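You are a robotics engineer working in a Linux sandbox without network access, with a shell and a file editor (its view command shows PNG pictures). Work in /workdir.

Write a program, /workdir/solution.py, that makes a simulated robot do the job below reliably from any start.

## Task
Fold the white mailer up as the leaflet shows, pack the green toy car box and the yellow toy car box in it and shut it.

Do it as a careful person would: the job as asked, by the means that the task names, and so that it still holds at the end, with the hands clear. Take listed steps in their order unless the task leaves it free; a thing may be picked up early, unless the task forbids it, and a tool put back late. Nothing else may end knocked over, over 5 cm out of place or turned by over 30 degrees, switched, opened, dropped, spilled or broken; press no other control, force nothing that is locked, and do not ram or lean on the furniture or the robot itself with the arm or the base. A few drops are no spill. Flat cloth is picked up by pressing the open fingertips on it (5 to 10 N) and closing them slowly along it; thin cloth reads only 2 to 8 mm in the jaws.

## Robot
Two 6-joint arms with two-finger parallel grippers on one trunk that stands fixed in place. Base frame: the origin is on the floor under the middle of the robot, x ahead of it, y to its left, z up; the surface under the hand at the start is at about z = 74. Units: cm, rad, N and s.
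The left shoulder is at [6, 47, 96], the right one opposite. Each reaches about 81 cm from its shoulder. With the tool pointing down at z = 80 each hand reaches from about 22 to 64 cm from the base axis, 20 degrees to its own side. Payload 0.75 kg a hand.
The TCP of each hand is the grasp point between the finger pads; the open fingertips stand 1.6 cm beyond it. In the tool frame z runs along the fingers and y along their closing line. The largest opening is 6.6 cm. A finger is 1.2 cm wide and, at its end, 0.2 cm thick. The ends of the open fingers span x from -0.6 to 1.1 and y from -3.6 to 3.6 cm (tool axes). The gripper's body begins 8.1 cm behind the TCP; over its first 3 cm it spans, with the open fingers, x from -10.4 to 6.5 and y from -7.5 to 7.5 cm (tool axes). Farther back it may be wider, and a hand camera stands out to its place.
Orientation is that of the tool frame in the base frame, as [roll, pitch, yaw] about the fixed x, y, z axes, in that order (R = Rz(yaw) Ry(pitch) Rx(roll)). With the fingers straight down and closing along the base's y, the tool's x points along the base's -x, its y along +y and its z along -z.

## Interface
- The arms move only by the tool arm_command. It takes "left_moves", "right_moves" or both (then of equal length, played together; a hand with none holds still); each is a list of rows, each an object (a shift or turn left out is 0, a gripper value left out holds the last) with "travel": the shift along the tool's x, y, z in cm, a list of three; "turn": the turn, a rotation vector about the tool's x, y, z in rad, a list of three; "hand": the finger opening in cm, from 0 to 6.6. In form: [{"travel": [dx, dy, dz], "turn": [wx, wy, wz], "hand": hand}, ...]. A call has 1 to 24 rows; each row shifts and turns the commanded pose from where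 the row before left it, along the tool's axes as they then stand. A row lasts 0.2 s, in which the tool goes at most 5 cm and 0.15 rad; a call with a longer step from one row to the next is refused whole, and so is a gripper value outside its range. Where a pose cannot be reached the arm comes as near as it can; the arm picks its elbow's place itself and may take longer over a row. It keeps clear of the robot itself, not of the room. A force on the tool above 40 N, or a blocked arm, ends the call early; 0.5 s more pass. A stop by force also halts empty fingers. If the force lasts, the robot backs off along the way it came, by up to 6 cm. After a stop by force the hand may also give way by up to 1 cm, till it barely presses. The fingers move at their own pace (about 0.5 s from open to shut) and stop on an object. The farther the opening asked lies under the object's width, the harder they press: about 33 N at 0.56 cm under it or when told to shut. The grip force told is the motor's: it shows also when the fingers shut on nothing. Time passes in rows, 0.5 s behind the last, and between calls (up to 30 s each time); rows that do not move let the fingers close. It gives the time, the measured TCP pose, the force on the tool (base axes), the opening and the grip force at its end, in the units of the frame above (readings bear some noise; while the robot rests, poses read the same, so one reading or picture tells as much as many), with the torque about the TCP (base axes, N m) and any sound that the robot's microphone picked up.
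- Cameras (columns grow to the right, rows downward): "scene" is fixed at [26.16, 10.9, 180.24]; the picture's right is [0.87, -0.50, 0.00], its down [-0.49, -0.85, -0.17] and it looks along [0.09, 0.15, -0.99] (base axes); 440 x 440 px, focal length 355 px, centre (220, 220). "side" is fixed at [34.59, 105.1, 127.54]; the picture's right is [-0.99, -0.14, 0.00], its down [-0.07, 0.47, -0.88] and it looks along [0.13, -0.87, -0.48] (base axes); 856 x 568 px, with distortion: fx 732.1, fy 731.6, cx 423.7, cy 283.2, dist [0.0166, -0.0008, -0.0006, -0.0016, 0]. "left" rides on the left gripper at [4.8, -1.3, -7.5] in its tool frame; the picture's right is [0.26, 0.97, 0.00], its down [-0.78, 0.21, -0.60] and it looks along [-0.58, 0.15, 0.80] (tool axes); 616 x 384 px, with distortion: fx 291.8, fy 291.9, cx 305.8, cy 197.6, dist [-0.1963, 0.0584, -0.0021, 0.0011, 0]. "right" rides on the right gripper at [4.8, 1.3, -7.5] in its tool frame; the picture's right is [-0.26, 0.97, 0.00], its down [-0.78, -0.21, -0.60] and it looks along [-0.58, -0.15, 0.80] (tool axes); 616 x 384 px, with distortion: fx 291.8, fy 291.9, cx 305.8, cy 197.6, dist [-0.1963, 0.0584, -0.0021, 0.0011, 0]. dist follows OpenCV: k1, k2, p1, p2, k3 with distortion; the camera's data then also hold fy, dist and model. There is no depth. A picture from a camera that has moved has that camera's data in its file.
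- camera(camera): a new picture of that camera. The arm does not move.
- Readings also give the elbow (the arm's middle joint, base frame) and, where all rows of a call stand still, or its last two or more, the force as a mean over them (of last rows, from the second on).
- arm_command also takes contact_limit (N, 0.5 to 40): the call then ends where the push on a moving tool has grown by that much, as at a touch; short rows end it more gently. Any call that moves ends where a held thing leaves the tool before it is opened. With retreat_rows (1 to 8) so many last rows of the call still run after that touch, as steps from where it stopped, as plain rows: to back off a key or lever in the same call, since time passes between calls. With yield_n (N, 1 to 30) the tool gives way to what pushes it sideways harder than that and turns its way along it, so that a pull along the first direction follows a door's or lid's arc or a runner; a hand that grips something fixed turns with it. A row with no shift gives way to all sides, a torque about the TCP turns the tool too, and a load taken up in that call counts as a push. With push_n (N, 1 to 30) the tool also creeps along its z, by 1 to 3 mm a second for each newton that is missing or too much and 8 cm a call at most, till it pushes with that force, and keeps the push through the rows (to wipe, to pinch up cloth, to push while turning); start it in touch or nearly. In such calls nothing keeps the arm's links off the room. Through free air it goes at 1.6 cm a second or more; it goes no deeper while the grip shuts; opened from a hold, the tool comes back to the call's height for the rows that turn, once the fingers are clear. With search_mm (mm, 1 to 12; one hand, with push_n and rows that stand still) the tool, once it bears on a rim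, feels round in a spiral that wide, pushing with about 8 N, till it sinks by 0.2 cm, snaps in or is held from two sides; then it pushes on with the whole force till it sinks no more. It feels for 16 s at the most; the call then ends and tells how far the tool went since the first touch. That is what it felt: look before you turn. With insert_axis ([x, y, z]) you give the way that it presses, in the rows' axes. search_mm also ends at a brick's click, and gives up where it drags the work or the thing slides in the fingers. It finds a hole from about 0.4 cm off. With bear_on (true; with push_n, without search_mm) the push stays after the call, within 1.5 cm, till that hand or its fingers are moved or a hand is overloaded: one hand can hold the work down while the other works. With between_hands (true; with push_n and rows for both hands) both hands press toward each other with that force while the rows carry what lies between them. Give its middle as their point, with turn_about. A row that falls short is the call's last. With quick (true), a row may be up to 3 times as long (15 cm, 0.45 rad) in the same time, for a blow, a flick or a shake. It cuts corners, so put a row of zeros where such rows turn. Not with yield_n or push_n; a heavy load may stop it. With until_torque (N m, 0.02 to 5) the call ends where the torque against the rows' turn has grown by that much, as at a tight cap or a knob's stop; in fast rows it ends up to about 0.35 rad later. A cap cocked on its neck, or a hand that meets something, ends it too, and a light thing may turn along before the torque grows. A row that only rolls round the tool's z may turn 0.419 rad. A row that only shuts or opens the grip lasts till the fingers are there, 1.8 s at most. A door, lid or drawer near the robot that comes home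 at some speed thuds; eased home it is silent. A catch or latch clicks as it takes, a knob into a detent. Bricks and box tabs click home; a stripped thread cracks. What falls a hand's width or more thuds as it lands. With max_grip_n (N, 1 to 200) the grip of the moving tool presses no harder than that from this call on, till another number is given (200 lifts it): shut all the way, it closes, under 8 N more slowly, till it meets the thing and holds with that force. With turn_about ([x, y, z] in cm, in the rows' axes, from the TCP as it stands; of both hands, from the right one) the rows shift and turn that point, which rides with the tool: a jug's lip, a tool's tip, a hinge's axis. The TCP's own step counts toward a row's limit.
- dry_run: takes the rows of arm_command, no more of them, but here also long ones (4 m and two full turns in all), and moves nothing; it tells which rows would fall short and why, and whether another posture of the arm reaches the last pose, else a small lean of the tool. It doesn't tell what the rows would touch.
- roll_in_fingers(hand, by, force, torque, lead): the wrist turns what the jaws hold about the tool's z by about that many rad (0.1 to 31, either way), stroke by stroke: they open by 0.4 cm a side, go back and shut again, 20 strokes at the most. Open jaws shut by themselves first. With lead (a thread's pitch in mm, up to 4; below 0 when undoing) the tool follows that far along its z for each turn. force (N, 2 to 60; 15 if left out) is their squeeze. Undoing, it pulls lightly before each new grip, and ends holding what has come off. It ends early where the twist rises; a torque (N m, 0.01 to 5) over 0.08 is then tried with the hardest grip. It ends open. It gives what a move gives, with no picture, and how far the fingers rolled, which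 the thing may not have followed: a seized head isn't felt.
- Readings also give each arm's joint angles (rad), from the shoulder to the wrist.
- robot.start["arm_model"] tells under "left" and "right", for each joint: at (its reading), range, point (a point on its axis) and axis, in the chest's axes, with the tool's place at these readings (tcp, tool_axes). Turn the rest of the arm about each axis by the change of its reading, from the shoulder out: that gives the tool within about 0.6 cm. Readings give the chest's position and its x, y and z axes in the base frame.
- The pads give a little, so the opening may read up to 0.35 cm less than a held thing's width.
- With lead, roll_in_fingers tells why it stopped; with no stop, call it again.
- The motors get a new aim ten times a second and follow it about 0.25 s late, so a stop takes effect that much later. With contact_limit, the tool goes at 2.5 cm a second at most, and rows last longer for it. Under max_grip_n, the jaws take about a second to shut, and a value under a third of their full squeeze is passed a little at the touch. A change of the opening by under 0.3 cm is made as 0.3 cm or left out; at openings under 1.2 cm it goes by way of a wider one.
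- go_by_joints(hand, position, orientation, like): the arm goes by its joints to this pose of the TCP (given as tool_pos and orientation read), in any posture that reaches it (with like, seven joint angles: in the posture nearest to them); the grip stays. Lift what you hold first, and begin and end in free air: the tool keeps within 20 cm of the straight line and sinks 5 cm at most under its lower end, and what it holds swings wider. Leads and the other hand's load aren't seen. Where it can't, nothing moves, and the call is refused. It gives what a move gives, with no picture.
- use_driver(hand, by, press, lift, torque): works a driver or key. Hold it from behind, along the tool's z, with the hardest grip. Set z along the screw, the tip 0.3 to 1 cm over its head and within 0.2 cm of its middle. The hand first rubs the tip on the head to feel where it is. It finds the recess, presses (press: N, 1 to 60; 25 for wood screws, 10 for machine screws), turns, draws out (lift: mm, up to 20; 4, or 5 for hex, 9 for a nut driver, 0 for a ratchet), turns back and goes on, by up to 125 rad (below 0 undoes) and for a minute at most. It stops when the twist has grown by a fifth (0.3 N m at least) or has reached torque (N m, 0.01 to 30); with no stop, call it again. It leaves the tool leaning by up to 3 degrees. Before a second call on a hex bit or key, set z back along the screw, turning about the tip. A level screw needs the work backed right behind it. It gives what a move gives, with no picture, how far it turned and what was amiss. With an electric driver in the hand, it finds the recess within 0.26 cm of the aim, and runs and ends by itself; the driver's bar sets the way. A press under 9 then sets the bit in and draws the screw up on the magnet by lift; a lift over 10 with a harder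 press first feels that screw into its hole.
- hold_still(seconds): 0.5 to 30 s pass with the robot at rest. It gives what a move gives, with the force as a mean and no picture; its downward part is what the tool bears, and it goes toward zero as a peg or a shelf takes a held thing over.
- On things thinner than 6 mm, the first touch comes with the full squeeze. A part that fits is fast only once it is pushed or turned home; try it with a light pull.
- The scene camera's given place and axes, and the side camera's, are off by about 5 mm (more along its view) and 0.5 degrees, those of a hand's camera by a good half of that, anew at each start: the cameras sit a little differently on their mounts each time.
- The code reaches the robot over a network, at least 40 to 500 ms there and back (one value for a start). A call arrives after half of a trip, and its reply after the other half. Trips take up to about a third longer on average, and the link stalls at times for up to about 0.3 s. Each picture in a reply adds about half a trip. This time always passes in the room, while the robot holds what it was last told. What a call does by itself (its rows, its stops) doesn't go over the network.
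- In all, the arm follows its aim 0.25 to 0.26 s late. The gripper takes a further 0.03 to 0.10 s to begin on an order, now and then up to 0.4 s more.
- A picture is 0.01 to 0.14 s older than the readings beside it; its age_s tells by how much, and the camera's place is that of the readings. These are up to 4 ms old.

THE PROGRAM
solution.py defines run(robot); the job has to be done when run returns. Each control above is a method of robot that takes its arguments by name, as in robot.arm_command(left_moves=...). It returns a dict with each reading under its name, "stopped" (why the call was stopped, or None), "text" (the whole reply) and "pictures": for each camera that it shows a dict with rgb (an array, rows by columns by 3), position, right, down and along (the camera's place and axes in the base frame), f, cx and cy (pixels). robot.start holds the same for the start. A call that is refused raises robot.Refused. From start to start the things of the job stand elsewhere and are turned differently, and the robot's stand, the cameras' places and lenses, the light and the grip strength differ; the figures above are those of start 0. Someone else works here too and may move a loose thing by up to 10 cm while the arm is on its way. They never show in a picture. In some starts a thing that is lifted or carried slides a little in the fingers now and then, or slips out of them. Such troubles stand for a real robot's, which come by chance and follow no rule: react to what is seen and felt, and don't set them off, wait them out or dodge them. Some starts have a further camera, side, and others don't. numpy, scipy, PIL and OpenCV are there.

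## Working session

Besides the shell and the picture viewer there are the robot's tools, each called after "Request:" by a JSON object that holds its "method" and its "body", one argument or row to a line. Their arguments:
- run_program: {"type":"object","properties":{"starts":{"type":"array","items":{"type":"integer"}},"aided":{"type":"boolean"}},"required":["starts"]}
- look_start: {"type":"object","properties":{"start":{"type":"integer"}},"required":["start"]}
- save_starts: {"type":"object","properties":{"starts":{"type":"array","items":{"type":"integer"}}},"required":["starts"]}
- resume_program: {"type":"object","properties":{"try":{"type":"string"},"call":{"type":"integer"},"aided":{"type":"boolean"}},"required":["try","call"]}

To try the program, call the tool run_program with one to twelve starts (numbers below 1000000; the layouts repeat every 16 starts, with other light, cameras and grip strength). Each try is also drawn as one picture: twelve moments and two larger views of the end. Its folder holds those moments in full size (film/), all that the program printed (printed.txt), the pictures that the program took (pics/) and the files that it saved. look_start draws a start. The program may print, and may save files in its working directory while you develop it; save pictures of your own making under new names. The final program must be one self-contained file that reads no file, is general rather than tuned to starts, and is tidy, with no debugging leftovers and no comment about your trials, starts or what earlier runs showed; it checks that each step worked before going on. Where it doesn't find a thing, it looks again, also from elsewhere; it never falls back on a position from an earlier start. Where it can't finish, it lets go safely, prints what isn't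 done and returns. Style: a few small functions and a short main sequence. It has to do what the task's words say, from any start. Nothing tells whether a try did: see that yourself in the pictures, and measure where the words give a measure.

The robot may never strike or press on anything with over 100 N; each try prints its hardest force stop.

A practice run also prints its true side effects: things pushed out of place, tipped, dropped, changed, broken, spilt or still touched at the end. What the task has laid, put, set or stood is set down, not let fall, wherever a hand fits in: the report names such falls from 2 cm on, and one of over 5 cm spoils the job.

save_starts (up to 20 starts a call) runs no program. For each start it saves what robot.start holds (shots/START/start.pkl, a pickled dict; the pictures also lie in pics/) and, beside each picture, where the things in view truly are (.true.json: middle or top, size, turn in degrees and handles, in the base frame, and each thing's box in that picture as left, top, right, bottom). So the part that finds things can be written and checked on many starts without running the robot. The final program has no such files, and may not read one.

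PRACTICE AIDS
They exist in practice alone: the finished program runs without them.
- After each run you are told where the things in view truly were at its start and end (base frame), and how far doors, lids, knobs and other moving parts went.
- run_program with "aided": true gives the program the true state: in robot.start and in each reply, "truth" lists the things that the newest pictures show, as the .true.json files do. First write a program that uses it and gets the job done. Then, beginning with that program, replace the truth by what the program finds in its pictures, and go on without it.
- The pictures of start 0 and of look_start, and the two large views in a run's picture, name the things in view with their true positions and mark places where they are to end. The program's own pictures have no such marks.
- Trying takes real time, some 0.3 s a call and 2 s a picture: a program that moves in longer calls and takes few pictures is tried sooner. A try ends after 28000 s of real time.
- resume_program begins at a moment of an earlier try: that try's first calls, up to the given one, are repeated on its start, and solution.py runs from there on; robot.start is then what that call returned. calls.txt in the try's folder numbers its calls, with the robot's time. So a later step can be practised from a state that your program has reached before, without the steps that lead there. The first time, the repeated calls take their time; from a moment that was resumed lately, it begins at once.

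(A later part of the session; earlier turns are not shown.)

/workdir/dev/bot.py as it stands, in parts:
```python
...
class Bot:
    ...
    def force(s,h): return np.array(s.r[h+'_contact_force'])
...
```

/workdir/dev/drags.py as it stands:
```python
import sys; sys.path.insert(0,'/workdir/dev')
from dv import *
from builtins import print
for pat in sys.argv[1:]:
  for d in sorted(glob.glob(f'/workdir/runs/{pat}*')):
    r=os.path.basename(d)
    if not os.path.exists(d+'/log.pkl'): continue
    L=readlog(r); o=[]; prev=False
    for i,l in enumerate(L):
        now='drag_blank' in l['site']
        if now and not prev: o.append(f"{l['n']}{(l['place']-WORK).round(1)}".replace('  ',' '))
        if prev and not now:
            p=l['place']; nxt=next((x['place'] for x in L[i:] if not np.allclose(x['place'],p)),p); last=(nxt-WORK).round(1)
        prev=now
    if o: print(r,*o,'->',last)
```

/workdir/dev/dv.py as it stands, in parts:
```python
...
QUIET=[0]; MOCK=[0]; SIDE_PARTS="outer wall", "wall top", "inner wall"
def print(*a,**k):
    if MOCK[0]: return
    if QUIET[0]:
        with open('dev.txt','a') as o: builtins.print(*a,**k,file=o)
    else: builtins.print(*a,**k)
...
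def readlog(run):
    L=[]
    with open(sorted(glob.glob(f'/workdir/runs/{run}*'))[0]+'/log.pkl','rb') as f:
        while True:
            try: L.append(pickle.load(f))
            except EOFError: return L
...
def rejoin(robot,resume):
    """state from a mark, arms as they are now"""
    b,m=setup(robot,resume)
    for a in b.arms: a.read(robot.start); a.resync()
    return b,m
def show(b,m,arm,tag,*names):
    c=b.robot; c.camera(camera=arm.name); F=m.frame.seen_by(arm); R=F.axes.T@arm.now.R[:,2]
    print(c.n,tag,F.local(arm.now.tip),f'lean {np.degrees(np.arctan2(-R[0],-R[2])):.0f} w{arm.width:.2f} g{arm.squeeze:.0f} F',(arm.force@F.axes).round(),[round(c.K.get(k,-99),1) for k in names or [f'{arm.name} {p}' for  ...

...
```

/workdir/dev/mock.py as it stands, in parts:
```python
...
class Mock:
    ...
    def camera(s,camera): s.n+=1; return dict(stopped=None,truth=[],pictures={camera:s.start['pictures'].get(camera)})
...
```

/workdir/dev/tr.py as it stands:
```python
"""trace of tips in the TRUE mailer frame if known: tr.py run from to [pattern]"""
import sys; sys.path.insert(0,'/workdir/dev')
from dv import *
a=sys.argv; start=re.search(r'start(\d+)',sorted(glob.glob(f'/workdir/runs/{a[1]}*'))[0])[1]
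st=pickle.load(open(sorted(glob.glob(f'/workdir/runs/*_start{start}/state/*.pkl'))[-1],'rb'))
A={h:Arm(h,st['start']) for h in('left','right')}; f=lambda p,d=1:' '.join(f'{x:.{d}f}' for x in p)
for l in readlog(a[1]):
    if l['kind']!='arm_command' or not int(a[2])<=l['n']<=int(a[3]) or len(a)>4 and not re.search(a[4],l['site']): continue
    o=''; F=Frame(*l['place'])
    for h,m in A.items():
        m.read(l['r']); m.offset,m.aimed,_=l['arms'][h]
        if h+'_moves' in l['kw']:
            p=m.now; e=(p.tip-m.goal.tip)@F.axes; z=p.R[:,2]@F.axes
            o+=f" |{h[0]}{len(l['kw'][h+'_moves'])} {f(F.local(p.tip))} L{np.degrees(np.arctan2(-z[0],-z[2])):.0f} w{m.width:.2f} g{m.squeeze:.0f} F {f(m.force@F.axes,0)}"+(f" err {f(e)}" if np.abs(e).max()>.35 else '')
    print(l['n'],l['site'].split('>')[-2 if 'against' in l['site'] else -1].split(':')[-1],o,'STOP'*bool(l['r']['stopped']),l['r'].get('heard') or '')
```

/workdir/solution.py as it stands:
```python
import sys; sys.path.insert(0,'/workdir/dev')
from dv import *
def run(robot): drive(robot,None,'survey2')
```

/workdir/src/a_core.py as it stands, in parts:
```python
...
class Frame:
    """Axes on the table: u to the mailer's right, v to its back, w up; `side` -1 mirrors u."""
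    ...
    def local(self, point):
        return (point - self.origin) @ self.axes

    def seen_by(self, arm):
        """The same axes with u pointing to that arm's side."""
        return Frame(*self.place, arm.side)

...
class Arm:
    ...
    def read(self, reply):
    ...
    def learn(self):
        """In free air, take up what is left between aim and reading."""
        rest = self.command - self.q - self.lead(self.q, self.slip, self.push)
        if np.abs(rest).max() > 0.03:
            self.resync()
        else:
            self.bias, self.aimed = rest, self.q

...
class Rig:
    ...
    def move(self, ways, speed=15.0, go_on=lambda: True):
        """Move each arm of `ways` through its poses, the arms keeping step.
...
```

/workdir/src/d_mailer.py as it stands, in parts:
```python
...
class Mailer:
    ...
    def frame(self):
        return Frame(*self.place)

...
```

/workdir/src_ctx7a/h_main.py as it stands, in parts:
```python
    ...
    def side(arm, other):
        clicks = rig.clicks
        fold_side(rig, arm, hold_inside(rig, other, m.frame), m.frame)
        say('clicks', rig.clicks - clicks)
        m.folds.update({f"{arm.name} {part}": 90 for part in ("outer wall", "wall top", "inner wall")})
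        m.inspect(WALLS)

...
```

Request:
{"method": "run_program", "body": {
  "starts": [69,67,62,60],
  "aided": true
}}

```text
start 69: the program ran to its end; ended at 249 s after 116 calls; force stops 0; side effects: none; picture: runs/077_start69/film.png
truly, at the start (base frame, cm): white mailer middle [39.1, 21.1, 74.1], turned -56.0 degrees; green toy car box middle [35.3, 50.5, 74.9], turned -26.0 degrees; white mailer inside top [39.5, 21.3, 74.3], turned -56.0 degrees; yellow toy car box middle [39.2, -11.0, 74.9], turned -13.0 degrees; white mailer right front ear middle [38.4, 7.4, 74.1], turned to -0.0 degrees (shut 90.0, open 0.0); white mailer front wall middle [32.2, 16.4, 74.1], turned to 0.0 degrees (shut 90.0, open 0.0); white mailer right outer wall middle [45.8, 11.2, 74.1], turned to -0.0 degrees (shut 90.0, open 0.0); white mailer right wall top middle [47.7, 8.4, 74.1], turned to 0.0 degrees (shut 90.0, open 0.0); white mailer left inner wall middle [28.7, 36.5, 74.1], turned to 0.0 degrees (shut 90.0, open 0.0); white mailer left wall top middle [30.5, 33.7, 74.1], turned to 0.0 degrees (shut 90.0, open 0.0); white mailer right inner wall middle [49.6, 5.7, 74.1], turned to 0.0 degrees (shut 90.0, open 0.0); white mailer left outer wall middle [32.4, 30.9, 74.1], turned to -0.0 degrees (shut 90.0, open 0.0); white mailer left back ear middle [39.9, 34.8, 74.1], turned to 0.0 degrees (shut 90.0, open 0.0); white mailer left front ear middle [26.1, 25.4, 74.1], turned to -0.0 degrees (shut 90.0, open 0.0); white mailer left lid wing middle [47.4, 38.7, 74.1], turned to 0.0 degrees (shut 90.0, open 0.0); white mailer right back ear middle [52.1, 16.8, 74.1], turned to 0.0 degrees (shut 90.0, open 0.0)
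truly, at the end (base frame, cm): white mailer middle [37.4, 5.0, 74.2], turned -90.0 degrees; green toy car box middle [35.3, 50.5, 74.9], turned -26.0 degrees; white mailer inside top [37.8, 5.0, 74.3], turned -90.0 degrees; yellow toy car box middle [50.8, -24.4, 74.9], turned -10.0 degrees; press plunger middle [48.5, -40.7, 78.7], turned -90.0 degrees; white mailer right inner wall middle [37.5, -13.6, 74.2], turned to -0.0 degrees (shut 90.0, open 0.0); white mailer left inner wall middle [37.3, 23.7, 74.2], turned to -0.0 degrees (shut 90.0, open 0.0); basket hoop middle [33.5, -38.5, 74.8], turned -90.0 degrees; white mailer right wall top middle [37.4, -10.2, 74.2], turned to 0.2 degrees (shut 90.0, open 0.0); white mailer left wall top middle [37.3, 20.3, 74.2], turned to 0.5 degrees (shut 90.0, open 0.0); white mailer right outer wall middle [37.4, -6.9, 74.2], turned to -0.0 degrees (shut 90.0, open 0.0); white mailer left outer wall middle [37.3, 16.9, 74.2], turned to -0.0 degrees (shut 90.0, open 0.0); white mailer right back ear middle [45.7, -5.8, 74.2], turned to 0.1 degrees (shut 90.0, open 0.0); white mailer left back ear middle [45.6, 16.0, 74.2], turned to 0.1 degrees (shut 90.0, open 0.0); oak stave middle [42.1, -51.9, 79.8], turned 0.0 degrees; oak stave middle [46.3, -51.9, 79.8], turned 0.0 degrees
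truly, parts that move: white mailer right front ear turns from 90 (shut) to 0 (open) degrees: -0 at the start, -0 to -0 on the way, 0 at the end; white mailer front wall turns from 90 (shut) to 0 (open) degrees: 0 at the start, 0 to 0.1 on the way, 0.1 at the end; white mailer right outer wall turns from 90 (shut) to 0 (open) degrees: -0 at the start, -0 to -0 on the way, -0 at the end; white mailer right wall top turns from 90 (shut) to 0 (open) degrees: 0 at the start, 0 to 0.2 on the way, 0.2 at the end; white mailer left inner wall turns from 90 (shut) to 0 (open) degrees: 0 at the start, 0 to 0 on the way, -0 at the end; white mailer left wall top turns from 90 (shut) to 0 (open) degrees: 0 at the start, 0 to 0.5 on the way, 0.5 at the end; white mailer right inner wall turns from 90 (shut) to 0 (open) degrees: 0 at the start, 0 to 0 on the way, -0 at the end; white mailer left outer wall turns from 90 (shut) to 0 (open) degrees: -0 at the start, -0 to -0 on the way, -0 at the end

start 67: the program ran to its end; ended at 422 s after 174 calls; force stops 0; side effects: none; picture: runs/077_start67/film.png
truly, at the start (base frame, cm): white mailer middle [33.5, 20.8, 74.1], turned -52.0 degrees; green toy car box middle [32.5, 44.2, 74.9], turned -14.0 degrees; white mailer inside top [33.8, 21.0, 74.3], turned -52.0 degrees; yellow toy car box middle [51.0, -6.8, 74.9], turned -24.0 degrees; white mailer right front ear middle [33.5, 7.1, 74.1], turned to -0.0 degrees (shut 90.0, open 0.0); white mailer front wall middle [26.8, 15.7, 74.1], turned to 0.0 degrees (shut 90.0, open 0.0); white mailer right outer wall middle [40.7, 11.4, 74.1], turned to -0.0 degrees (shut 90.0, open 0.0); white mailer right wall top middle [42.8, 8.7, 74.1], turned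 to 0.0 degrees (shut 90.0, open 0.0); white mailer right inner wall middle [44.8, 6.0, 74.1], turned to 0.0 degrees (shut 90.0, open 0.0); white mailer left inner wall middle [22.1, 35.5, 74.1], turned to 0.0 degrees (shut 90.0, open 0.0); white mailer left wall top middle [24.2, 32.9, 74.1], turned to 0.0 degrees (shut 90.0, open 0.0); white mailer left back ear middle [33.4, 34.5, 74.1], turned to 0.0 degrees (shut 90.0, open 0.0); white mailer left outer wall middle [26.2, 30.2, 74.1], turned to -0.0 degrees (shut 90.0, open 0.0); white mailer right back ear middle [46.7, 17.2, 74.1], turned to 0.0 degrees (shut 90.0, open 0.0); white mailer left lid wing middle [40.7, 38.9, 74.1], turned to 0.0 degrees (shut 90.0, open 0.0); white mailer left front ear middle [20.3, 24.3, 74.1], turned to -0.0 degrees (shut 90.0, open 0.0)
truly, at the end (base frame, cm): white mailer middle [37.2, 4.8, 74.2], turned -88.0 degrees; green toy car box middle [32.5, 44.2, 74.9], turned -14.0 degrees; white mailer inside top [37.6, 4.8, 74.3], turned -88.0 degrees; yellow toy car box middle [50.3, -25.1, 74.9], turned -9.0 degrees; press plunger middle [48.5, -40.7, 78.7], turned -90.0 degrees; white mailer right inner wall middle [37.8, -13.9, 74.2], turned to -0.0 degrees (shut 90.0, open 0.0); basket hoop middle [33.5, -38.5, 74.8], turned -90.0 degrees; white mailer left inner wall middle [36.6, 23.4, 74.2], turned to 0.0 degrees (shut 90.0, open 0.0); white mailer right wall top middle [37.7, -10.5, 74.2], turned to 0.2 degrees (shut 90.0, open 0.0); white mailer left wall top middle [36.7, 20.0, 74.2], turned to 0.5 degrees (shut 90.0, open 0.0); white mailer right outer wall middle [37.6, -7.1, 74.2], turned to -0.0 degrees (shut 90.0, open 0.0); oak stave middle [42.1, -51.9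, 79.8], turned 0.0 degrees; white mailer left outer wall middle [36.8, 16.6, 74.2], turned to -0.0 degrees (shut 90.0, open 0.0); white mailer left back ear middle [45.1, 15.9, 74.2], turned to 0.1 degrees (shut 90.0, open 0.0); white mailer right back ear middle [45.9, -5.8, 74.2], turned to 0.1 degrees (shut 90.0, open 0.0); oak stave middle [46.3, -51.9, 79.8], turned 0.0 degrees
truly, parts that move: white mailer right front ear turns from 90 (shut) to 0 (open) degrees: -0 at the start, -0 to -0 on the way, 0 at the end; white mailer front wall turns from 90 (shut) to 0 (open) degrees: 0 at the start, 0 to 0.1 on the way, 0.1 at the end; white mailer right outer wall turns from 90 (shut) to 0 (open) degrees: -0 at the start, -0 to -0 on the way, -0 at the end; white mailer right wall top turns from 90 (shut) to 0 (open) degrees: 0 at the start, 0 to 0.2 on the way, 0.2 at the end; white mailer right inner wall turns from 90 (shut) to 0 (open) degrees: 0 at the start, 0 to 0 on the way, -0 at the end; white mailer left inner wall turns from 90 (shut) to 0 (open) degrees: 0 at the start, 0 to 0 on the way, 0 at the end; white mailer left wall top turns from 90 (shut) to 0 (open) degrees: 0 at the start, 0 to 0.5 on the way, 0.5 at the end; white mailer left back ear turns from 90 (shut) to 0 (open) degrees: 0 at the start, 0 to 0.1 on the way, 0.1 at the end

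start 62: the program ran to its end; ended at 222 s after 107 calls; force stops 0; side effects: none; picture: runs/077_start62/film.png
truly, at the start (base frame, cm): white mailer middle [32.3, 14.4, 74.1], turned -96.0 degrees; green toy car box middle [49.6, 42.4, 74.9], turned -28.0 degrees; white mailer inside top [32.7, 14.4, 74.3], turned -96.0 degrees; yellow toy car box middle [38.9, -11.4, 74.9], turned 20.0 degrees; white mailer right wall top middle [30.6, -0.8, 74.1], turned to 0.0 degrees (shut 90.0, open 0.0); white mailer right outer wall middle [31.0, 2.6, 74.1], turned to -0.0 degrees (shut 90.0, open 0.0); white mailer right inner wall middle [30.2, -4.1, 74.1], turned to 0.0 degrees (shut 90.0, open 0.0); white mailer right front ear middle [22.8, 4.6, 74.1], turned to -0.0 degrees (shut 90.0, open 0.0); white mailer right back ear middle [39.3, 2.7, 74.1], turned to 0.0 degrees (shut 90.0, open 0.0); white mailer left inner wall middle [34.4, 32.9, 74.1], turned to 0.0 degrees (shut 90.0, open 0.0); white mailer left wall top middle [34.0, 29.6, 74.1], turned to 0.0 degrees (shut 90.0, open 0.0); white mailer front wall middle [23.9, 15.4, 74.1], turned to 0.0 degrees (shut 90.0, open 0.0); white mailer left outer wall middle [33.6, 26.3, 74.1], turned to -0.0 degrees (shut 90.0, open 0.0); white mailer back wall middle [40.7, 13.5, 74.1], turned to -0.0 degrees (shut 90.0, open 0.0); white mailer right lid wing middle [47.8, 2.7, 74.1], turned to 0.0 degrees (shut 90.0, open 0.0); white mailer left back ear middle [41.8, 24.3, 74.1], turned to 0.0 degrees (shut 90.0, open 0.0)
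truly, at the end (base frame, cm): white mailer middle [37.2, 5.5, 74.2], turned -89.0 degrees; green toy car box middle [49.6, 42.4, 74.9], turned -28.0 degrees; white mailer inside top [37.6, 5.5, 74.3], turned -89.0 degrees; yellow toy car box middle [51.4, -24.8, 74.9], turned -10.0 degrees; press plunger middle [48.5, -40.7, 78.7], turned -90.0 degrees; white mailer right inner wall middle [37.5, -13.1, 74.2], turned to -0.0 degrees (shut 90.0, open 0.0); white mailer left inner wall middle [36.9, 24.1, 74.2], turned to -0.0 degrees (shut 90.0, open 0.0); basket hoop middle [33.5, -38.5, 74.8], turned -90.0 degrees; white mailer left wall top middle [37.0, 20.7, 74.2], turned to 0.3 degrees (shut 90.0, open 0.0); white mailer right wall top middle [37.4, -9.8, 74.2], turned to 0.4 degrees (shut 90.0, open 0.0); white mailer left back ear middle [45.3, 16.5, 74.2], turned to 0.1 degrees (shut 90.0, open 0.0); white mailer left outer wall middle [37.0, 17.4, 74.2], turned to -0.0 degrees (shut 90.0, open 0.0); white mailer right outer wall middle [37.4, -6.4, 74.1], turned to -0.0 degrees (shut 90.0, open 0.0); oak stave middle [42.1, -51.9, 79.8], turned 0.0 degrees; oak stave middle [46.3, -51.9, 79.8], turned 0.0 degrees; white mailer right back ear middle [45.7, -5.3, 74.2], turned to 0.0 degrees (shut 90.0, open 0.0)
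truly, parts that move: white mailer right wall top turns from 90 (shut) to 0 (open) degrees: 0 at the start, 0 to 0.4 on the way, 0.4 at the end; white mailer right outer wall turns from 90 (shut) to 0 (open) degrees: -0 at the start, -0 to -0 on the way, -0 at the end; white mailer right inner wall turns from 90 (shut) to 0 (open) degrees: 0 at the start, 0 to 0 on the way, -0 at the end; white mailer right front ear turns from 90 (shut) to 0 (open) degrees: -0 at the start, -0 to -0 on the way, 0 at the end; white mailer right back ear turns from 90 (shut) to 0 (open) degrees: 0 at the start, 0 to 0 on the way, 0 at the end; white mailer left inner wall turns from 90 (shut) to 0 (open) degrees: 0 at the start, 0 to 0 on the way, -0 at the end; white mailer left wall top turns from 90 (shut) to 0 (open) degrees: 0 at the start, 0 to 0.3 on the way, 0.3 at the end; white mailer front wall turns from 90 (shut) to 0 (open) degrees: 0 at the start, 0 to 0 on the way, 0 at the end

start 60: the program ran to its end; ended at 240 s after 110 calls; force stops 0; side effects: none; picture: runs/077_start60/film.png
truly, at the start (base frame, cm): white mailer middle [35.6, 16.8, 74.1], turned -121.0 degrees; green toy car box middle [32.7, 40.5, 74.9], turned -11.0 degrees; white mailer inside top [36.0, 16.6, 74.3], turned -121.0 degrees; yellow toy car box middle [32.9, -7.3, 74.9], turned 12.0 degrees; white mailer left front ear middle [34.1, 30.4, 74.1], turned to -0.0 degrees (shut 90.0, open 0.0); white mailer right inner wall middle [26.0, 0.9, 74.1], turned to 0.0 degrees (shut 90.0, open 0.0); white mailer right wall top middle [27.7, 3.7, 74.1], turned to 0.0 degrees (shut 90.0, open 0.0); white mailer right outer wall middle [29.5, 6.6, 74.1], turned to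 -0.0 degrees (shut 90.0, open 0.0); white mailer right back ear middle [37.1, 3.2, 74.1], turned to 0.0 degrees (shut 90.0, open 0.0); white mailer right front ear middle [22.9, 11.8, 74.1], turned to -0.0 degrees (shut 90.0, open 0.0); white mailer left wall top middle [43.5, 29.9, 74.1], turned to 0.0 degrees (shut 90.0, open 0.0); white mailer left outer wall middle [41.8, 27.0, 74.1], turned to -0.0 degrees (shut 90.0, open 0.0); white mailer front wall middle [28.4, 21.2, 74.1], turned to 0.0 degrees (shut 90.0, open 0.0); white mailer left inner wall middle [45.3, 32.8, 74.1], turned to 0.0 degrees (shut 90.0, open 0.0); white mailer right lid wing middle [44.9, -0.3, 74.1], turned to 0.0 degrees (shut 90.0, open 0.0); white mailer back wall middle [42.9, 12.5, 74.1], turned to -0.0 degrees (shut 90.0, open 0.0)
truly, at the end (base frame, cm): white mailer middle [36.9, 6.9, 74.2], turned -91.0 degrees; green toy car box middle [32.7, 40.5, 74.9], turned -11.0 degrees; white mailer inside top [37.3, 6.9, 74.3], turned -91.0 degrees; yellow toy car box middle [51.4, -24.2, 74.9], turned 170.0 degrees; white mailer left inner wall middle [37.2, 25.5, 74.2], turned to 0.0 degrees (shut 90.0, open 0.0); press plunger middle [48.5, -40.7, 78.7], turned -90.0 degrees; basket hoop middle [33.5, -38.5, 74.8], turned -90.0 degrees; white mailer left wall top middle [37.2, 22.1, 74.2], turned to 0.2 degrees (shut 90.0, open 0.0); white mailer right inner wall middle [36.6, -11.7, 74.2], turned to 0.0 degrees (shut 90.0, open 0.0); white mailer left outer wall middle [37.1, 18.8, 74.2], turned to -0.0 degrees (shut 90.0, open 0.0); white mailer right wall top middle [36.7, -8.4, 74.2], turned to 0.5 degrees (shut 90.0, open 0.0); white mailer left back ear middle [45.4,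 17.6, 74.2], turned to 0.0 degrees (shut 90.0, open 0.0); oak stave middle [42.1, -51.9, 79.8], turned 0.0 degrees; oak stave middle [46.3, -51.9, 79.8], turned 0.0 degrees; oak stave middle [37.9, -51.9, 79.8], turned 0.0 degrees; white mailer right outer wall middle [36.7, -5.0, 74.2], turned to 0.0 degrees (shut 90.0, open 0.0)
truly, parts that move: white mailer left front ear turns from 90 (shut) to 0 (open) degrees: -0 at the start, -0 to -0 on the way, 0 at the end; white mailer right inner wall turns from 90 (shut) to 0 (open) degrees: 0 at the start, 0 to 0 on the way, 0 at the end; white mailer right wall top turns from 90 (shut) to 0 (open) degrees: 0 at the start, 0 to 0.5 on the way, 0.5 at the end; white mailer right outer wall turns from 90 (shut) to 0 (open) degrees: -0 at the start, -0 to -0 on the way, 0 at the end; white mailer right back ear turns from 90 (shut) to 0 (open) degrees: 0 at the start, 0 to 0 on the way, 0 at the end; white mailer right front ear turns from 90 (shut) to 0 (open) degrees: -0 at the start, -0 to -0 on the way, 0 at the end; white mailer left wall top turns from 90 (shut) to 0 (open) degrees: 0 at the start, 0 to 0.2 on the way, 0.2 at the end; white mailer left outer wall turns from 90 (shut) to 0 (open) degrees: -0 at the start, -0 to -0 on the way, -0 at the end
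```

```bash
cd /workdir && python dev/drags.py 077; python dev/summ.py 077_start67 | cut -c1-200; python dev/tr.py 077_start67 50 105 | cut -c1-140 | grep -v "^.. *2[0-9][0-9] " | head -50; cat > dev/t_press.py <<'E'
import sys; sys.path.insert(0,'/workdir/dev')
from dv import *
import dv
def run(robot):
    rig,m=rejoin(robot,('077_start69','survey2')); c=rig.robot; QUIET[0]=0; arm=rig.left
    c.camera(camera='scene'); t=c.T['white mailer']; m.place=np.array([*t['centre'][:2],t['yaw']]); side=m.frame.seen_by(arm)
    P=arm.now; S=lambda tag:show(rig,m,arm,tag); S('start')
    over=lambda inward,w,force=None:Pose(P.tip+side.axes@[0.1-inward,0,w-7.3],P.R,0.35,force)
    rig.move({arm:over(.1,7.8)}); arm.learn(); rig.move({arm:over(.1,7.3)},speed=2); S('again')
    for inward,push in ((0.1, 20), (0.35, 20), (0.55, 20), (0.2, 24),(0.35,20),(0.7,20),(0.35,20)):
        rig.move({arm: [over(inward, 7), over(inward, 6.5), over(inward, 6.4, force=-push * Z)]}, speed=2); S(f'down {inward}')
        rig.move({arm: [over(inward, 6.4, force=-2 * Z), over(inward, 7.3)]}, speed=2); S('  up')
E
cp dev/t_press.py solution.py
```

```text
077_start60 48[ -1.1 10.8 -31.6] 58[ -0.  -0.1 -28.9] -> [ 0.1  0.8 -1.4]
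077_start62 47[-4.8 9.2 -6.5] 57[-0.6 0.2 -4.2] -> [0.1 0.4 0.8]
077_start67 84[-3.1 15.3 37.1] 94[-0.3 0.9 39.2] 104[ 1.1 -0.5 6.1] 115[ 1.1 -0.6 4.2] 125[ 1. -0.6 3. ] -> [ 0.7 -0.4  1.5]
077_start69 47[ 2.1 15.3 34.2] 57[ 0.2 0.9 36.2] 67[ 1.2 -0.7 3.8] -> [ 0.5 -0.4  0.3]
077_start67 <survey1 21> <parkg 52> <parky 81> <fetch 136> <survey2 174>
54 81  |r16 30.8 -21.0 13.9 L-11 w6.59 g0 F 0 1 3  
55 81  |r24 30.5 -20.8 13.6 L0 w6.59 g0 F -3 5 -1  
56 81  |r8 30.8 -20.8 14.0 L3 w6.59 g0 F -3 5 -2  
57 81  |r19 32.1 -5.5 9.1 L3 w6.59 g0 F 0 -9 0  
58 81  |r2 32.4 -5.6 6.0 L3 w6.59 g0 F 0 2 2  
60 81  |r19 30.9 -20.9 13.8 L3 w6.59 g0 F -1 5 -1  
61 81  |r24 30.6 -20.9 13.2 L-10 w6.59 g0 F 2 -7 -0  
62 81  |r7 30.9 -21.0 13.6 L-15 w6.59 g0 F 3 -6 -0 err 0.0 -0.1 -0.4  
63 81  |r24 31.4 -4.3 4.9 L-15 w6.59 g0 F 2 -12 1  
64 81  |r3 31.9 -3.0 3.3 L-15 w6.59 g0 F 2 -13 2  
65 81  |r1 32.1 -2.8 3.5 L-15 w6.59 g0 F -1 7 -1  
66 81  |r1 32.0 -3.2 3.5 L-16 w6.59 g0 F -2 13 -2  
68 92  |r4 32.0 -2.9 0.6 L-16 w6.59 g0 F 3 -12 2  
69 93  |r1 32.2 -2.9 0.6 L-16 w6.59 g0 F -2 14 -3  
70 94  |r1 32.3 -2.9 0.6 L-16 w3.92 g7 F -2 10 0  
71 107  |r2 32.4 -3.2 2.0 L-16 w3.92 g7 F 0 -1 -4 err 0.2 -0.4 -0.5  
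72 107  |r9 46.4 -14.2 2.4 L-13 w3.92 g8 F 0 7 -3 err 0.0 -0.4 -0.1  
73 123  |r1 46.4 -14.3 1.4 L-13 w3.92 g7 F -0 2 2 err 0.1 -0.5 -0.2  
74 124  |r3 46.4 -14.3 0.6 L-13 w3.92 g8 F -0 -1 6 err 0.1 -0.5 0.1  
75 102  |r1 46.4 -14.4 0.3 L-13 w6.59 g0 F 1 -1 2 err 0.1 -0.6 -0.2  
76 103  |r3 46.5 -14.4 3.3 L-13 w6.59 g0 F 0 -2 -4 err 0.1 -0.6 -0.2  
77 133  |r5 46.5 -14.2 15.8 L-13 w6.59 g0 F 0 -1 -4 err 0.2 -0.4 -0.2  
82 96  |l16 -7.1 16.9 24.0 L-11 w6.59 g0 F -5 -3 -2 |r16 42.4 -21.1 23.5 L-11 w6.59 g0 F -0 7 1 err -0.0 -0.5 -0.5  
84 186  |l17 -4.3 5.6 13.9 L-11 w6.59 g0 F 0 1 2  
85 186  |l21 -4.1 5.4 14.0 L-21 w0.00 g26 F -3 -3 -0  
86 186  |l9 -0.2 0.0 8.1 L-20 w0.00 g25 F 1 1 2  
87 186  |l3 0.1 -0.0 1.9 L-21 w0.00 g25 F -1 0 2  
88 187  |l4 0.1 0.0 0.6 L-21 w0.00 g26 F -10 0 28  
89 188  |l16 13.8 -7.2 0.8 L-21 w0.00 g26 F -13 4 21 err 0.4 0.6 0.5  
90 189  |l6 14.0 -7.2 6.9 L-22 w0.00 g26 F 0 -0 -3  
91 96  |l24 -3.5 14.6 22.2 L-13 w6.59 g0 F 6 3 -1 |r24 42.4 -21.3 23.5 L-11 w6.59 g0 F 0 7 1 err -0.0 -0.6 -0.5  
92 96  |l3 -6.8 16.7 23.8 L-11 w6.59 g0 F 5 3 -0 |r3 42.4 -21.3 23.5 L-11 w6.59 g0 F 1 6 2 err -0.0 -0.6 -0.5  
94 186  |l17 -16.9 12.6 13.9 L-11 w6.59 g0 F 1 1 3 |r17 17.3 -15.6 13.7 L-11 w6.59 g0 F -0 1 3 err 0.2 -0.4 -0.3  
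95 186  |l24 -17.6 12.2 13.2 L-14 w0.00 g24 F -4 -4 0 |r24 17.0 -16.5 12.9 L13 w0.00 g26 F -1 5 -1 err 0.1 -0.5 -0.3  
96 186  |l7 -16.7 12.4 14.0 L-20 w0.00 g24 F -4 -2 1 |r7 17.2 -15.7 13.6 L19 w0.00 g26 F 0 6 -1 err 0.0 -0.6 -0.4  
97 186  |l21 -12.3 -0.0 7.9 L-20 w0.00 g24 F 1 1 2 |r21 12.8 -0.3 8.0 L19 w0.00 g26 F 2 -9 0  
98 186  |l3 -12.5 -0.1 1.8 L-20 w0.00 g24 F 1 1 2 |r3 12.4 0.2 1.8 L20 w0.00 g26 F 1 -8 1  
99 187  |l4 -12.6 -0.1 0.6 L-20 w0.00 g24 F -13 1 29 |r4 12.5 -0.1 -0.1 L19 w0.00 g26 F -0 -7 17 err 0.0 -0.1 -0.4  
100 188  |l16 -7.3 8.2 0.6 L-20 w0.00 g24 F -13 -8 24 err 0.2 -0.8 0.3 |r16 9.4 -10.1 0.0 L20 w0.00 g26 F 5 8 9 err 0.1 -0.5 -0.3  
101 189  |l6 -7.2 8.2 6.7 L-20 w0.00 g25 F -0 0 -4 |r6 9.3 -9.9 5.9 L20 w0.00 g26 F 1 -1 -3  
102 96  |l22 -19.2 23.9 24.1 L-12 w6.59 g0 F 1 1 -3 |r22 28.5 -15.2 23.8 L-11 w6.59 g0 F 0 0 -4  
104 186  |l17 -22.6 0.1 13.9 L-2 w6.59 g0 F 1 1 3  
105 186  |l21 -22.5 0.0 14.0 L-24 w0.00 g26 F -1 -5 0  
```

Request:
{"method": "resume_program", "body": {
  "try": "073_start69",
  "call": 448,
  "aided": true
}}

```text
start 69: the program ran to its end; ended at 1018 s after 33 calls; force stops 0; side effects: swap mailer lid is still touched; picture: runs/078_start69/film.png
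truly, at the start (base frame, cm): white mailer middle [39.1, 21.1, 74.1], turned -56.0 degrees; green toy car box middle [35.3, 50.5, 74.9], turned -26.0 degrees; white mailer inside top [39.5, 21.3, 74.3], turned -56.0 degrees; yellow toy car box middle [39.2, -11.0, 74.9], turned -13.0 degrees; white mailer right front ear middle [38.4, 7.4, 74.1], turned to -0.0 degrees (shut 90.0, open 0.0); white mailer front wall middle [32.2, 16.4, 74.1], turned to 0.0 degrees (shut 90.0, open 0.0); white mailer right outer wall middle [45.8, 11.2, 74.1], turned to -0.0 degrees (shut 90.0, open 0.0); white mailer right wall top middle [47.7, 8.4, 74.1], turned to 0.0 degrees (shut 90.0, open 0.0); white mailer left inner wall middle [28.7, 36.5, 74.1], turned to 0.0 degrees (shut 90.0, open 0.0); white mailer left wall top middle [30.5, 33.7, 74.1], turned to 0.0 degrees (shut 90.0, open 0.0); white mailer right inner wall middle [49.6, 5.7, 74.1], turned to 0.0 degrees (shut 90.0, open 0.0); white mailer left outer wall middle [32.4, 30.9, 74.1], turned to -0.0 degrees (shut 90.0, open 0.0); white mailer left back ear middle [39.9, 34.8, 74.1], turned to 0.0 degrees (shut 90.0, open 0.0); white mailer left front ear middle [26.1, 25.4, 74.1], turned to -0.0 degrees (shut 90.0, open 0.0); white mailer left lid wing middle [47.4, 38.7, 74.1], turned to 0.0 degrees (shut 90.0, open 0.0); white mailer right back ear middle [52.1, 16.8, 74.1], turned to 0.0 degrees (shut 90.0, open 0.0)
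truly, at the end (base frame, cm): white mailer middle [39.0, 5.3, 74.3], turned -91.0 degrees; green toy car box middle [35.3, 50.5, 74.9], turned -26.0 degrees; white mailer inside top [39.4, 5.3, 74.4], turned -91.0 degrees; yellow toy car box middle [51.1, -24.2, 74.9], turned -10.0 degrees; white mailer left wall top middle [39.1, 13.9, 80.4], turned to 93.6 degrees (shut 90.0, open 0.0); white mailer tuck flap middle [44.7, 5.3, 93.5], turned to 0.1 degrees (shut 90.0, open 0.0); white mailer lid middle [44.5, 5.3, 85.6], turned to -0.8 degrees (shut 90.0, open 0.0); white mailer left front ear middle [36.0, 13.9, 77.2], turned to 89.5 degrees (shut 90.0, open 0.0); white mailer left inner wall middle [39.1, 13.5, 77.3], turned to 85.7 degrees (shut 90.0, open 0.0); white mailer left outer wall middle [39.1, 14.2, 77.4], turned to 89.6 degrees (shut 90.0, open 0.0); white mailer left back ear middle [42.1, 13.8, 77.2], turned to 89.5 degrees (shut 90.0, open 0.0); white mailer right lid wing middle [44.4, -4.7, 85.6], turned to -0.3 degrees (shut 90.0, open 0.0); white mailer left lid wing middle [44.6, 15.2, 85.6], turned to 1.4 degrees (shut 90.0, open 0.0); white mailer front wall middle [33.6, 5.4, 77.3], turned to 89.4 degrees (shut 90.0, open 0.0); white mailer back wall middle [44.4, 5.3, 77.3], turned to 90.0 degrees (shut 90.0, open 0.0); white mailer right wall top middle [38.9, -3.2, 80.4], turned to 89.3 degrees (shut 90.0, open 0.0)
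truly, parts that move: white mailer right front ear turns from 90 (shut) to 0 (open) degrees: -0 at the start, -72.2 to 172 on the way, 89.5 at the end; white mailer front wall turns from 90 (shut) to 0 (open) degrees: 0 at the start, 0 to 159 on the way, 89.4 at the end; white mailer right outer wall turns from 90 (shut) to 0 (open) degrees: -0 at the start, -0 to 90.6 on the way, 89.5 at the end; white mailer right wall top turns from 90 (shut) to 0 (open) degrees: 0 at the start, 0 to 97.3 on the way, 89.3 at the end; white mailer left inner wall turns from 90 (shut) to 0 (open) degrees: 0 at the start, 0 to 106.7 on the way, 85.7 at the end; white mailer left wall top turns from 90 (shut) to 0 (open) degrees: 0 at the start, 0 to 98.5 on the way, 93.6 at the end; white mailer right inner wall turns from 90 (shut) to 0 (open) degrees: 0 at the start, -0.1 to 99.6 on the way, 90 at the end; white mailer left outer wall turns from 90 (shut) to 0 (open) degrees: -0 at the start, -0.1 to 90.5 on the way, 89.6 at the end
118 start [ 8.04 -3.15  7.66] lean 1 w0.40 g0 F [-1.  1.  2.] [89.6, 80.7, 98.5] clicks 0
121 again [ 7.88 -3.05  7.75] lean 1 w0.40 g0 F [ 2. -1.  2.] [89.6, 80.7, 98.5] clicks 0
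123 down 0.1 [ 8.02 -3.19  7.04] lean 1 w0.38 g0 F [-0.  1. 25.] [90.4, 83.5, 96.1] clicks 0
125   up [ 8.02 -3.33  7.56] lean 1 w0.40 g0 F [ 1. -0. -4.] [89.6, 83.6, 95.6] clicks 0
127 down 0.35 [ 7.67 -3.29  6.94] lean 1 w0.36 g0 F [-1.  2. 24.] [89.8, 94.9, 85.5] clicks 0
129   up [ 7.72 -3.33  7.6 ] lean 1 w0.40 g0 F [ 0. -0. -4.] [89.6, 93.7, 85.6] clicks 0
131 down 0.55 [ 7.54 -3.93  5.85] lean 1 w0.29 g0 F [-5.  4. 11.] [89.6, 93.8, 85.6] clicks 0
133   up [ 7.37 -3.53  7.65] lean 1 w0.40 g0 F [ 1.  0. -4.] [89.6, 93.7, 85.6] clicks 0
135 down 0.2 [ 7.95 -3.83  5.99] lean 1 w0.22 g0 F [-4.  2. 15.] [89.6, 94.8, 85.6] clicks 0
137   up [ 7.75 -3.22  7.62] lean 1 w0.40 g0 F [-1. -1. -3.] [89.6, 93.6, 85.7] clicks 0
139 down 0.35 [ 7.77 -3.68  6.01] lean 1 w0.25 g0 F [-4.  4. 14.] [89.6, 94.0, 85.7] clicks 0
141   up [ 7.61 -3.42  7.55] lean 1 w0.40 g0 F [ 0. -1. -3.] [89.6, 93.6, 85.7] clicks 0
143 down 0.7 [ 7.63 -3.82  5.78] lean 0 w0.29 g0 F [-4.  3. 12.] [89.6, 93.6, 85.7] clicks 0
145   up [ 7.21 -3.37  7.72] lean 1 w0.40 g0 F [-0.  2. -3.] [89.6, 93.6, 85.7] clicks 0
147 down 0.35 [ 7.85 -3.62  6.09] lean 0 w0.25 g0 F [-4.  2. 14.] [89.6, 94.0, 85.7] clicks 0
149   up [ 7.78 -3.28  7.63] lean 1 w0.40 g0 F [ 0. -1. -4.] [89.6, 93.6, 85.7] clicks 0
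```

```bash
cd /workdir && cat > /tmp/p.py <<'E'
import sys; sys.path.insert(0,'/workdir/dev')
from dv import *
from builtins import print
for d in sorted(glob.glob('/workdir/runs/07[14]_*')):
    r=os.path.basename(d); st=pickle.load(open(d+'/state/survey2.pkl','rb')); A={h:Arm(h,st['start']) for h in('left','right')}
    L=readlog(r); o=[]
    for i,l in enumerate(L):
        if 'press_side' not in l['site'] or l['kind']!='arm_command':
            if o and l['kind']=='camera': print(r[-2:],h[0],*o,'->',round(l['K'][h+' wall top'])); o=[]
            continue
        h='left' if 'left_moves' in l['kw'] else 'right'; m=A[h]; m.read(l['r']); m.offset,m.aimed,push=l['arms'][h]; F=Frame(*l['place'],m.side)
        if not o: o=[round(l['K'][h+' wall top'])]; u0=F.local(m.now.tip)[0]
        if push[2]<-10: p=F.local(m.now.tip); o.append(f"|{u0-p[0]:5.2f} w{p[2]:.1f} F{(m.force@F.axes)[0]:3.0f}")
E
python /tmp/p.py
```

```text
41 r 80 | 0.10 w6.7 F  2 | 0.43 w6.7 F -0 -> 89
41 l 80 |-0.11 w6.7 F  1 | 0.34 w6.7 F -4 -> 93
50 r 80 | 0.05 w6.7 F -1 | 0.38 w6.7 F  4 -> 93
50 l 81 | 0.07 w6.8 F -0 | 0.35 w6.8 F  1 -> 93
51 r 81 | 0.25 w6.6 F -0 | 0.73 w6.6 F -6 -> 93
51 l 80 | 0.37 w6.9 F  1 | 0.66 w6.8 F  0 -> 93
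52 r 80 | 0.04 w6.8 F  3 | 0.35 w6.8 F -4 -> 90
52 l 81 | 0.17 w6.7 F  4 | 0.40 w6.8 F  0 -> 93
53 r 81 |-0.01 w6.6 F -0 | 0.06 w6.6 F -0 -> 93
53 l 81 | 0.38 w6.9 F -1 | 0.41 w6.9 F  1 -> 93
54 r 81 | 0.32 w6.7 F  1 | 0.48 w6.7 F  2 -> 88
54 l 81 | 0.28 w6.7 F -3 | 0.55 w6.5 F -5 -> 94
56 r 81 |-0.25 w6.6 F  4 | 0.07 w6.6 F -1 -> 93
56 l 81 |-0.28 w6.7 F  2 | 0.07 w6.7 F -1 -> 93
57 r 81 | 0.05 w6.7 F  2 | 0.50 w6.7 F -3 -> 93
57 l 81 | 0.26 w6.7 F  2 | 0.69 w6.7 F -0 -> 93
58 r 80 | 0.30 w6.8 F -2 | 0.43 w6.8 F -0 -> 83
58 l 80 |-0.14 w6.8 F  4 | 0.26 w6.8 F -0 -> 93
59 r 80 | 0.04 w6.7 F -4 | 0.22 w6.7 F -2 -> 89
59 l 81 | 0.18 w6.8 F  1 | 0.35 w6.8 F  4 -> 90
60 r 81 |-0.15 w6.8 F  2 | 0.19 w6.8 F -3 -> 91
60 l 80 | 0.26 w6.8 F  3 | 0.62 w6.8 F  1 -> 93
62 r 81 | 0.36 w6.8 F -2 | 0.53 w6.7 F -3 -> 91
62 l 80 | 0.09 w6.8 F  3 | 0.33 w6.9 F  1 -> 88
67 r 80 |-0.02 w6.7 F  1 | 0.13 w6.7 F  1 | 0.58 w6.7 F -4 -> 93
67 l 80 | 0.13 w6.8 F  1 | 0.34 w6.8 F  1 | 0.69 w6.7 F -4 -> 93
72 r 81 |-0.03 w6.6 F  3 | 0.20 w6.6 F  1 | 0.61 w6.5 F -4 -> 94
72 l 81 | 0.02 w6.6 F -0 | 0.27 w6.6 F -2 | 0.51 w6.6 F -3 -> 93
```

```bash
cd /workdir && cat > solution.py <<'E'
import sys; sys.path.insert(0,'/workdir/dev')
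from dv import *
import dv
def run(robot):
    rig,m=rejoin(robot,('077_start69','survey2')); c=rig.robot; QUIET[0]=0; arm=rig.left
    c.camera(camera='scene'); t=c.T['white mailer']; m.place=np.array([*t['centre'][:2],t['yaw']]); show(rig,m,arm,'start')
E
```

```text
(no output)
```

Request:
{"method": "resume_program", "body": {
  "try": "073_start69",
  "call": 453,
  "aided": true
}}

```text
start 69: the program ran to its end; ended at 995 s after 2 calls; force stops 0; side effects: swap mailer lid is still touched; picture: runs/079_start69/film.png
truly, at the start (base frame, cm): white mailer middle [39.1, 21.1, 74.1], turned -56.0 degrees; green toy car box middle [35.3, 50.5, 74.9], turned -26.0 degrees; white mailer inside top [39.5, 21.3, 74.3], turned -56.0 degrees; yellow toy car box middle [39.2, -11.0, 74.9], turned -13.0 degrees; white mailer right front ear middle [38.4, 7.4, 74.1], turned to -0.0 degrees (shut 90.0, open 0.0); white mailer front wall middle [32.2, 16.4, 74.1], turned to 0.0 degrees (shut 90.0, open 0.0); white mailer right outer wall middle [45.8, 11.2, 74.1], turned to -0.0 degrees (shut 90.0, open 0.0); white mailer right wall top middle [47.7, 8.4, 74.1], turned to 0.0 degrees (shut 90.0, open 0.0); white mailer left inner wall middle [28.7, 36.5, 74.1], turned to 0.0 degrees (shut 90.0, open 0.0); white mailer left wall top middle [30.5, 33.7, 74.1], turned to 0.0 degrees (shut 90.0, open 0.0); white mailer right inner wall middle [49.6, 5.7, 74.1], turned to 0.0 degrees (shut 90.0, open 0.0); white mailer left outer wall middle [32.4, 30.9, 74.1], turned to -0.0 degrees (shut 90.0, open 0.0); white mailer left back ear middle [39.9, 34.8, 74.1], turned to 0.0 degrees (shut 90.0, open 0.0); white mailer left front ear middle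 [26.1, 25.4, 74.1], turned to -0.0 degrees (shut 90.0, open 0.0); white mailer left lid wing middle [47.4, 38.7, 74.1], turned to 0.0 degrees (shut 90.0, open 0.0); white mailer right back ear middle [52.1, 16.8, 74.1], turned to 0.0 degrees (shut 90.0, open 0.0)
truly, at the end (base frame, cm): white mailer middle [39.5, 4.8, 74.3], turned -91.0 degrees; green toy car box middle [35.3, 50.5, 74.9], turned -26.0 degrees; white mailer inside top [39.9, 4.8, 74.4], turned -91.0 degrees; yellow toy car box middle [51.1, -24.2, 74.9], turned -10.0 degrees; white mailer tuck flap middle [45.3, 4.8, 93.5], turned to 0.1 degrees (shut 90.0, open 0.0); white mailer lid middle [45.1, 4.7, 85.5], turned to -0.7 degrees (shut 90.0, open 0.0); white mailer left wall top middle [39.8, 13.3, 80.4], turned to 80.7 degrees (shut 90.0, open 0.0); white mailer left lid wing middle [45.2, 14.7, 85.5], turned to 1.4 degrees (shut 90.0, open 0.0); white mailer right lid wing middle [45.0, -5.2, 85.6], turned to -0.3 degrees (shut 90.0, open 0.0); white mailer left inner wall middle [39.7, 12.9, 77.4], turned to 98.5 degrees (shut 90.0, open 0.0); white mailer left front ear middle [36.7, 13.3, 77.2], turned to 89.5 degrees (shut 90.0, open 0.0); white mailer left outer wall middle [39.7, 13.6, 77.3], turned to 89.6 degrees (shut 90.0, open 0.0); white mailer front wall middle [34.2, 4.9, 77.4], turned to 89.4 degrees (shut 90.0, open 0.0); white mailer right wall top middle [39.5, -3.7, 80.4], turned to 89.3 degrees (shut 90.0, open 0.0); white mailer back wall middle [45.0, 4.7, 77.3], turned to 90.4 degrees (shut 90.0, open 0.0); white mailer right inner wall middle [39.5, -3.4, 77.4], turned to 90.0 degrees (shut 90.0, open 0.0)
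truly, parts that move: white mailer right front ear turns from 90 (shut) to 0 (open) degrees: -0 at the start, -0 to -0 on the way, -0 at the end; white mailer front wall turns from 90 (shut) to 0 (open) degrees: 0 at the start, 0 to 89.4 on the way, 89.4 at the end; white mailer right outer wall turns from 90 (shut) to 0 (open) degrees: -0 at the start, -0 to -0 on the way, -0 at the end; white mailer right wall top turns from 90 (shut) to 0 (open) degrees: 0 at the start, 0 to 89.3 on the way, 89.3 at the end; white mailer left inner wall turns from 90 (shut) to 0 (open) degrees: 0 at the start, 0 to 98.5 on the way, 98.5 at the end; white mailer left wall top turns from 90 (shut) to 0 (open) degrees: 0 at the start, 0 to 80.7 on the way, 80.7 at the end; white mailer right inner wall turns from 90 (shut) to 0 (open) degrees: 0 at the start, 0 to 90 on the way, 90 at the end; white mailer left outer wall turns from 90 (shut) to 0 (open) degrees: -0 at the start, -0 to 89.6 on the way, 89.6 at the end
118 start [ 6.7  -2.01 10.82] lean 3 w0.40 g0 F [ 0.  0. -4.] [89.6, 80.7, 98.5] clicks 0
```

```bash
cd /workdir && head -3 runs/073_start69/calls.txt; sed -n '445,457p' runs/073_start69/calls.txt | tr '\n' ';'; echo; head -3 runs/078_start69/calls.txt; sed -n '446,452p' runs/078_start69/calls.txt | tr '\n' ';'; echo; tail -n 10 runs/079_start69/calls.txt | tr '\n' ';'; ls runs/079_start69 runs/079_start69/film
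```

```text
1 5.4 s arm_command
2 8.8 s arm_command
3 8.9 s camera
445 979.5 s arm_command;446 981.3 s arm_command;447 982.3 s arm_command;448 984.3 s arm_command;449 986.3 s arm_command;450 988.3 s arm_command;451 990.4 s arm_command;452 992.4 s arm_command;453 994.4 s arm_command;454 996.4 s arm_command;455 997.6 s arm_command;456 998.6 s arm_command;457 1000.4 s arm_command;
1 5.4 s arm_command
2 8.8 s arm_command
3 8.9 s camera
446 981.3 s arm_command;447 982.3 s arm_command;448 984.3 s arm_command;449 984.4 s camera;450 984.6 s camera;451 985.5 s arm_command;452 986.4 s arm_command;
446 981.3 s arm_command;447 982.3 s arm_command;448 984.3 s arm_command;449 986.3 s arm_command;450 988.3 s arm_command;451 990.4 s arm_command;452 992.4 s arm_command;453 994.4 s arm_command;454 994.5 s camera;455 994.6 s camera;runs/079_start69:
calls.txt
film
film.png
log.pkl
pics
printed.txt
solution.py

runs/079_start69/film:
00_982s.png
01_982s.png
02_982s.png
03_994s.png
04_994s.png
05_994s.png
06_994s.png
07_994s.png
08_994s.png
09_995s.png
10_995s.png
11_995s.png
```

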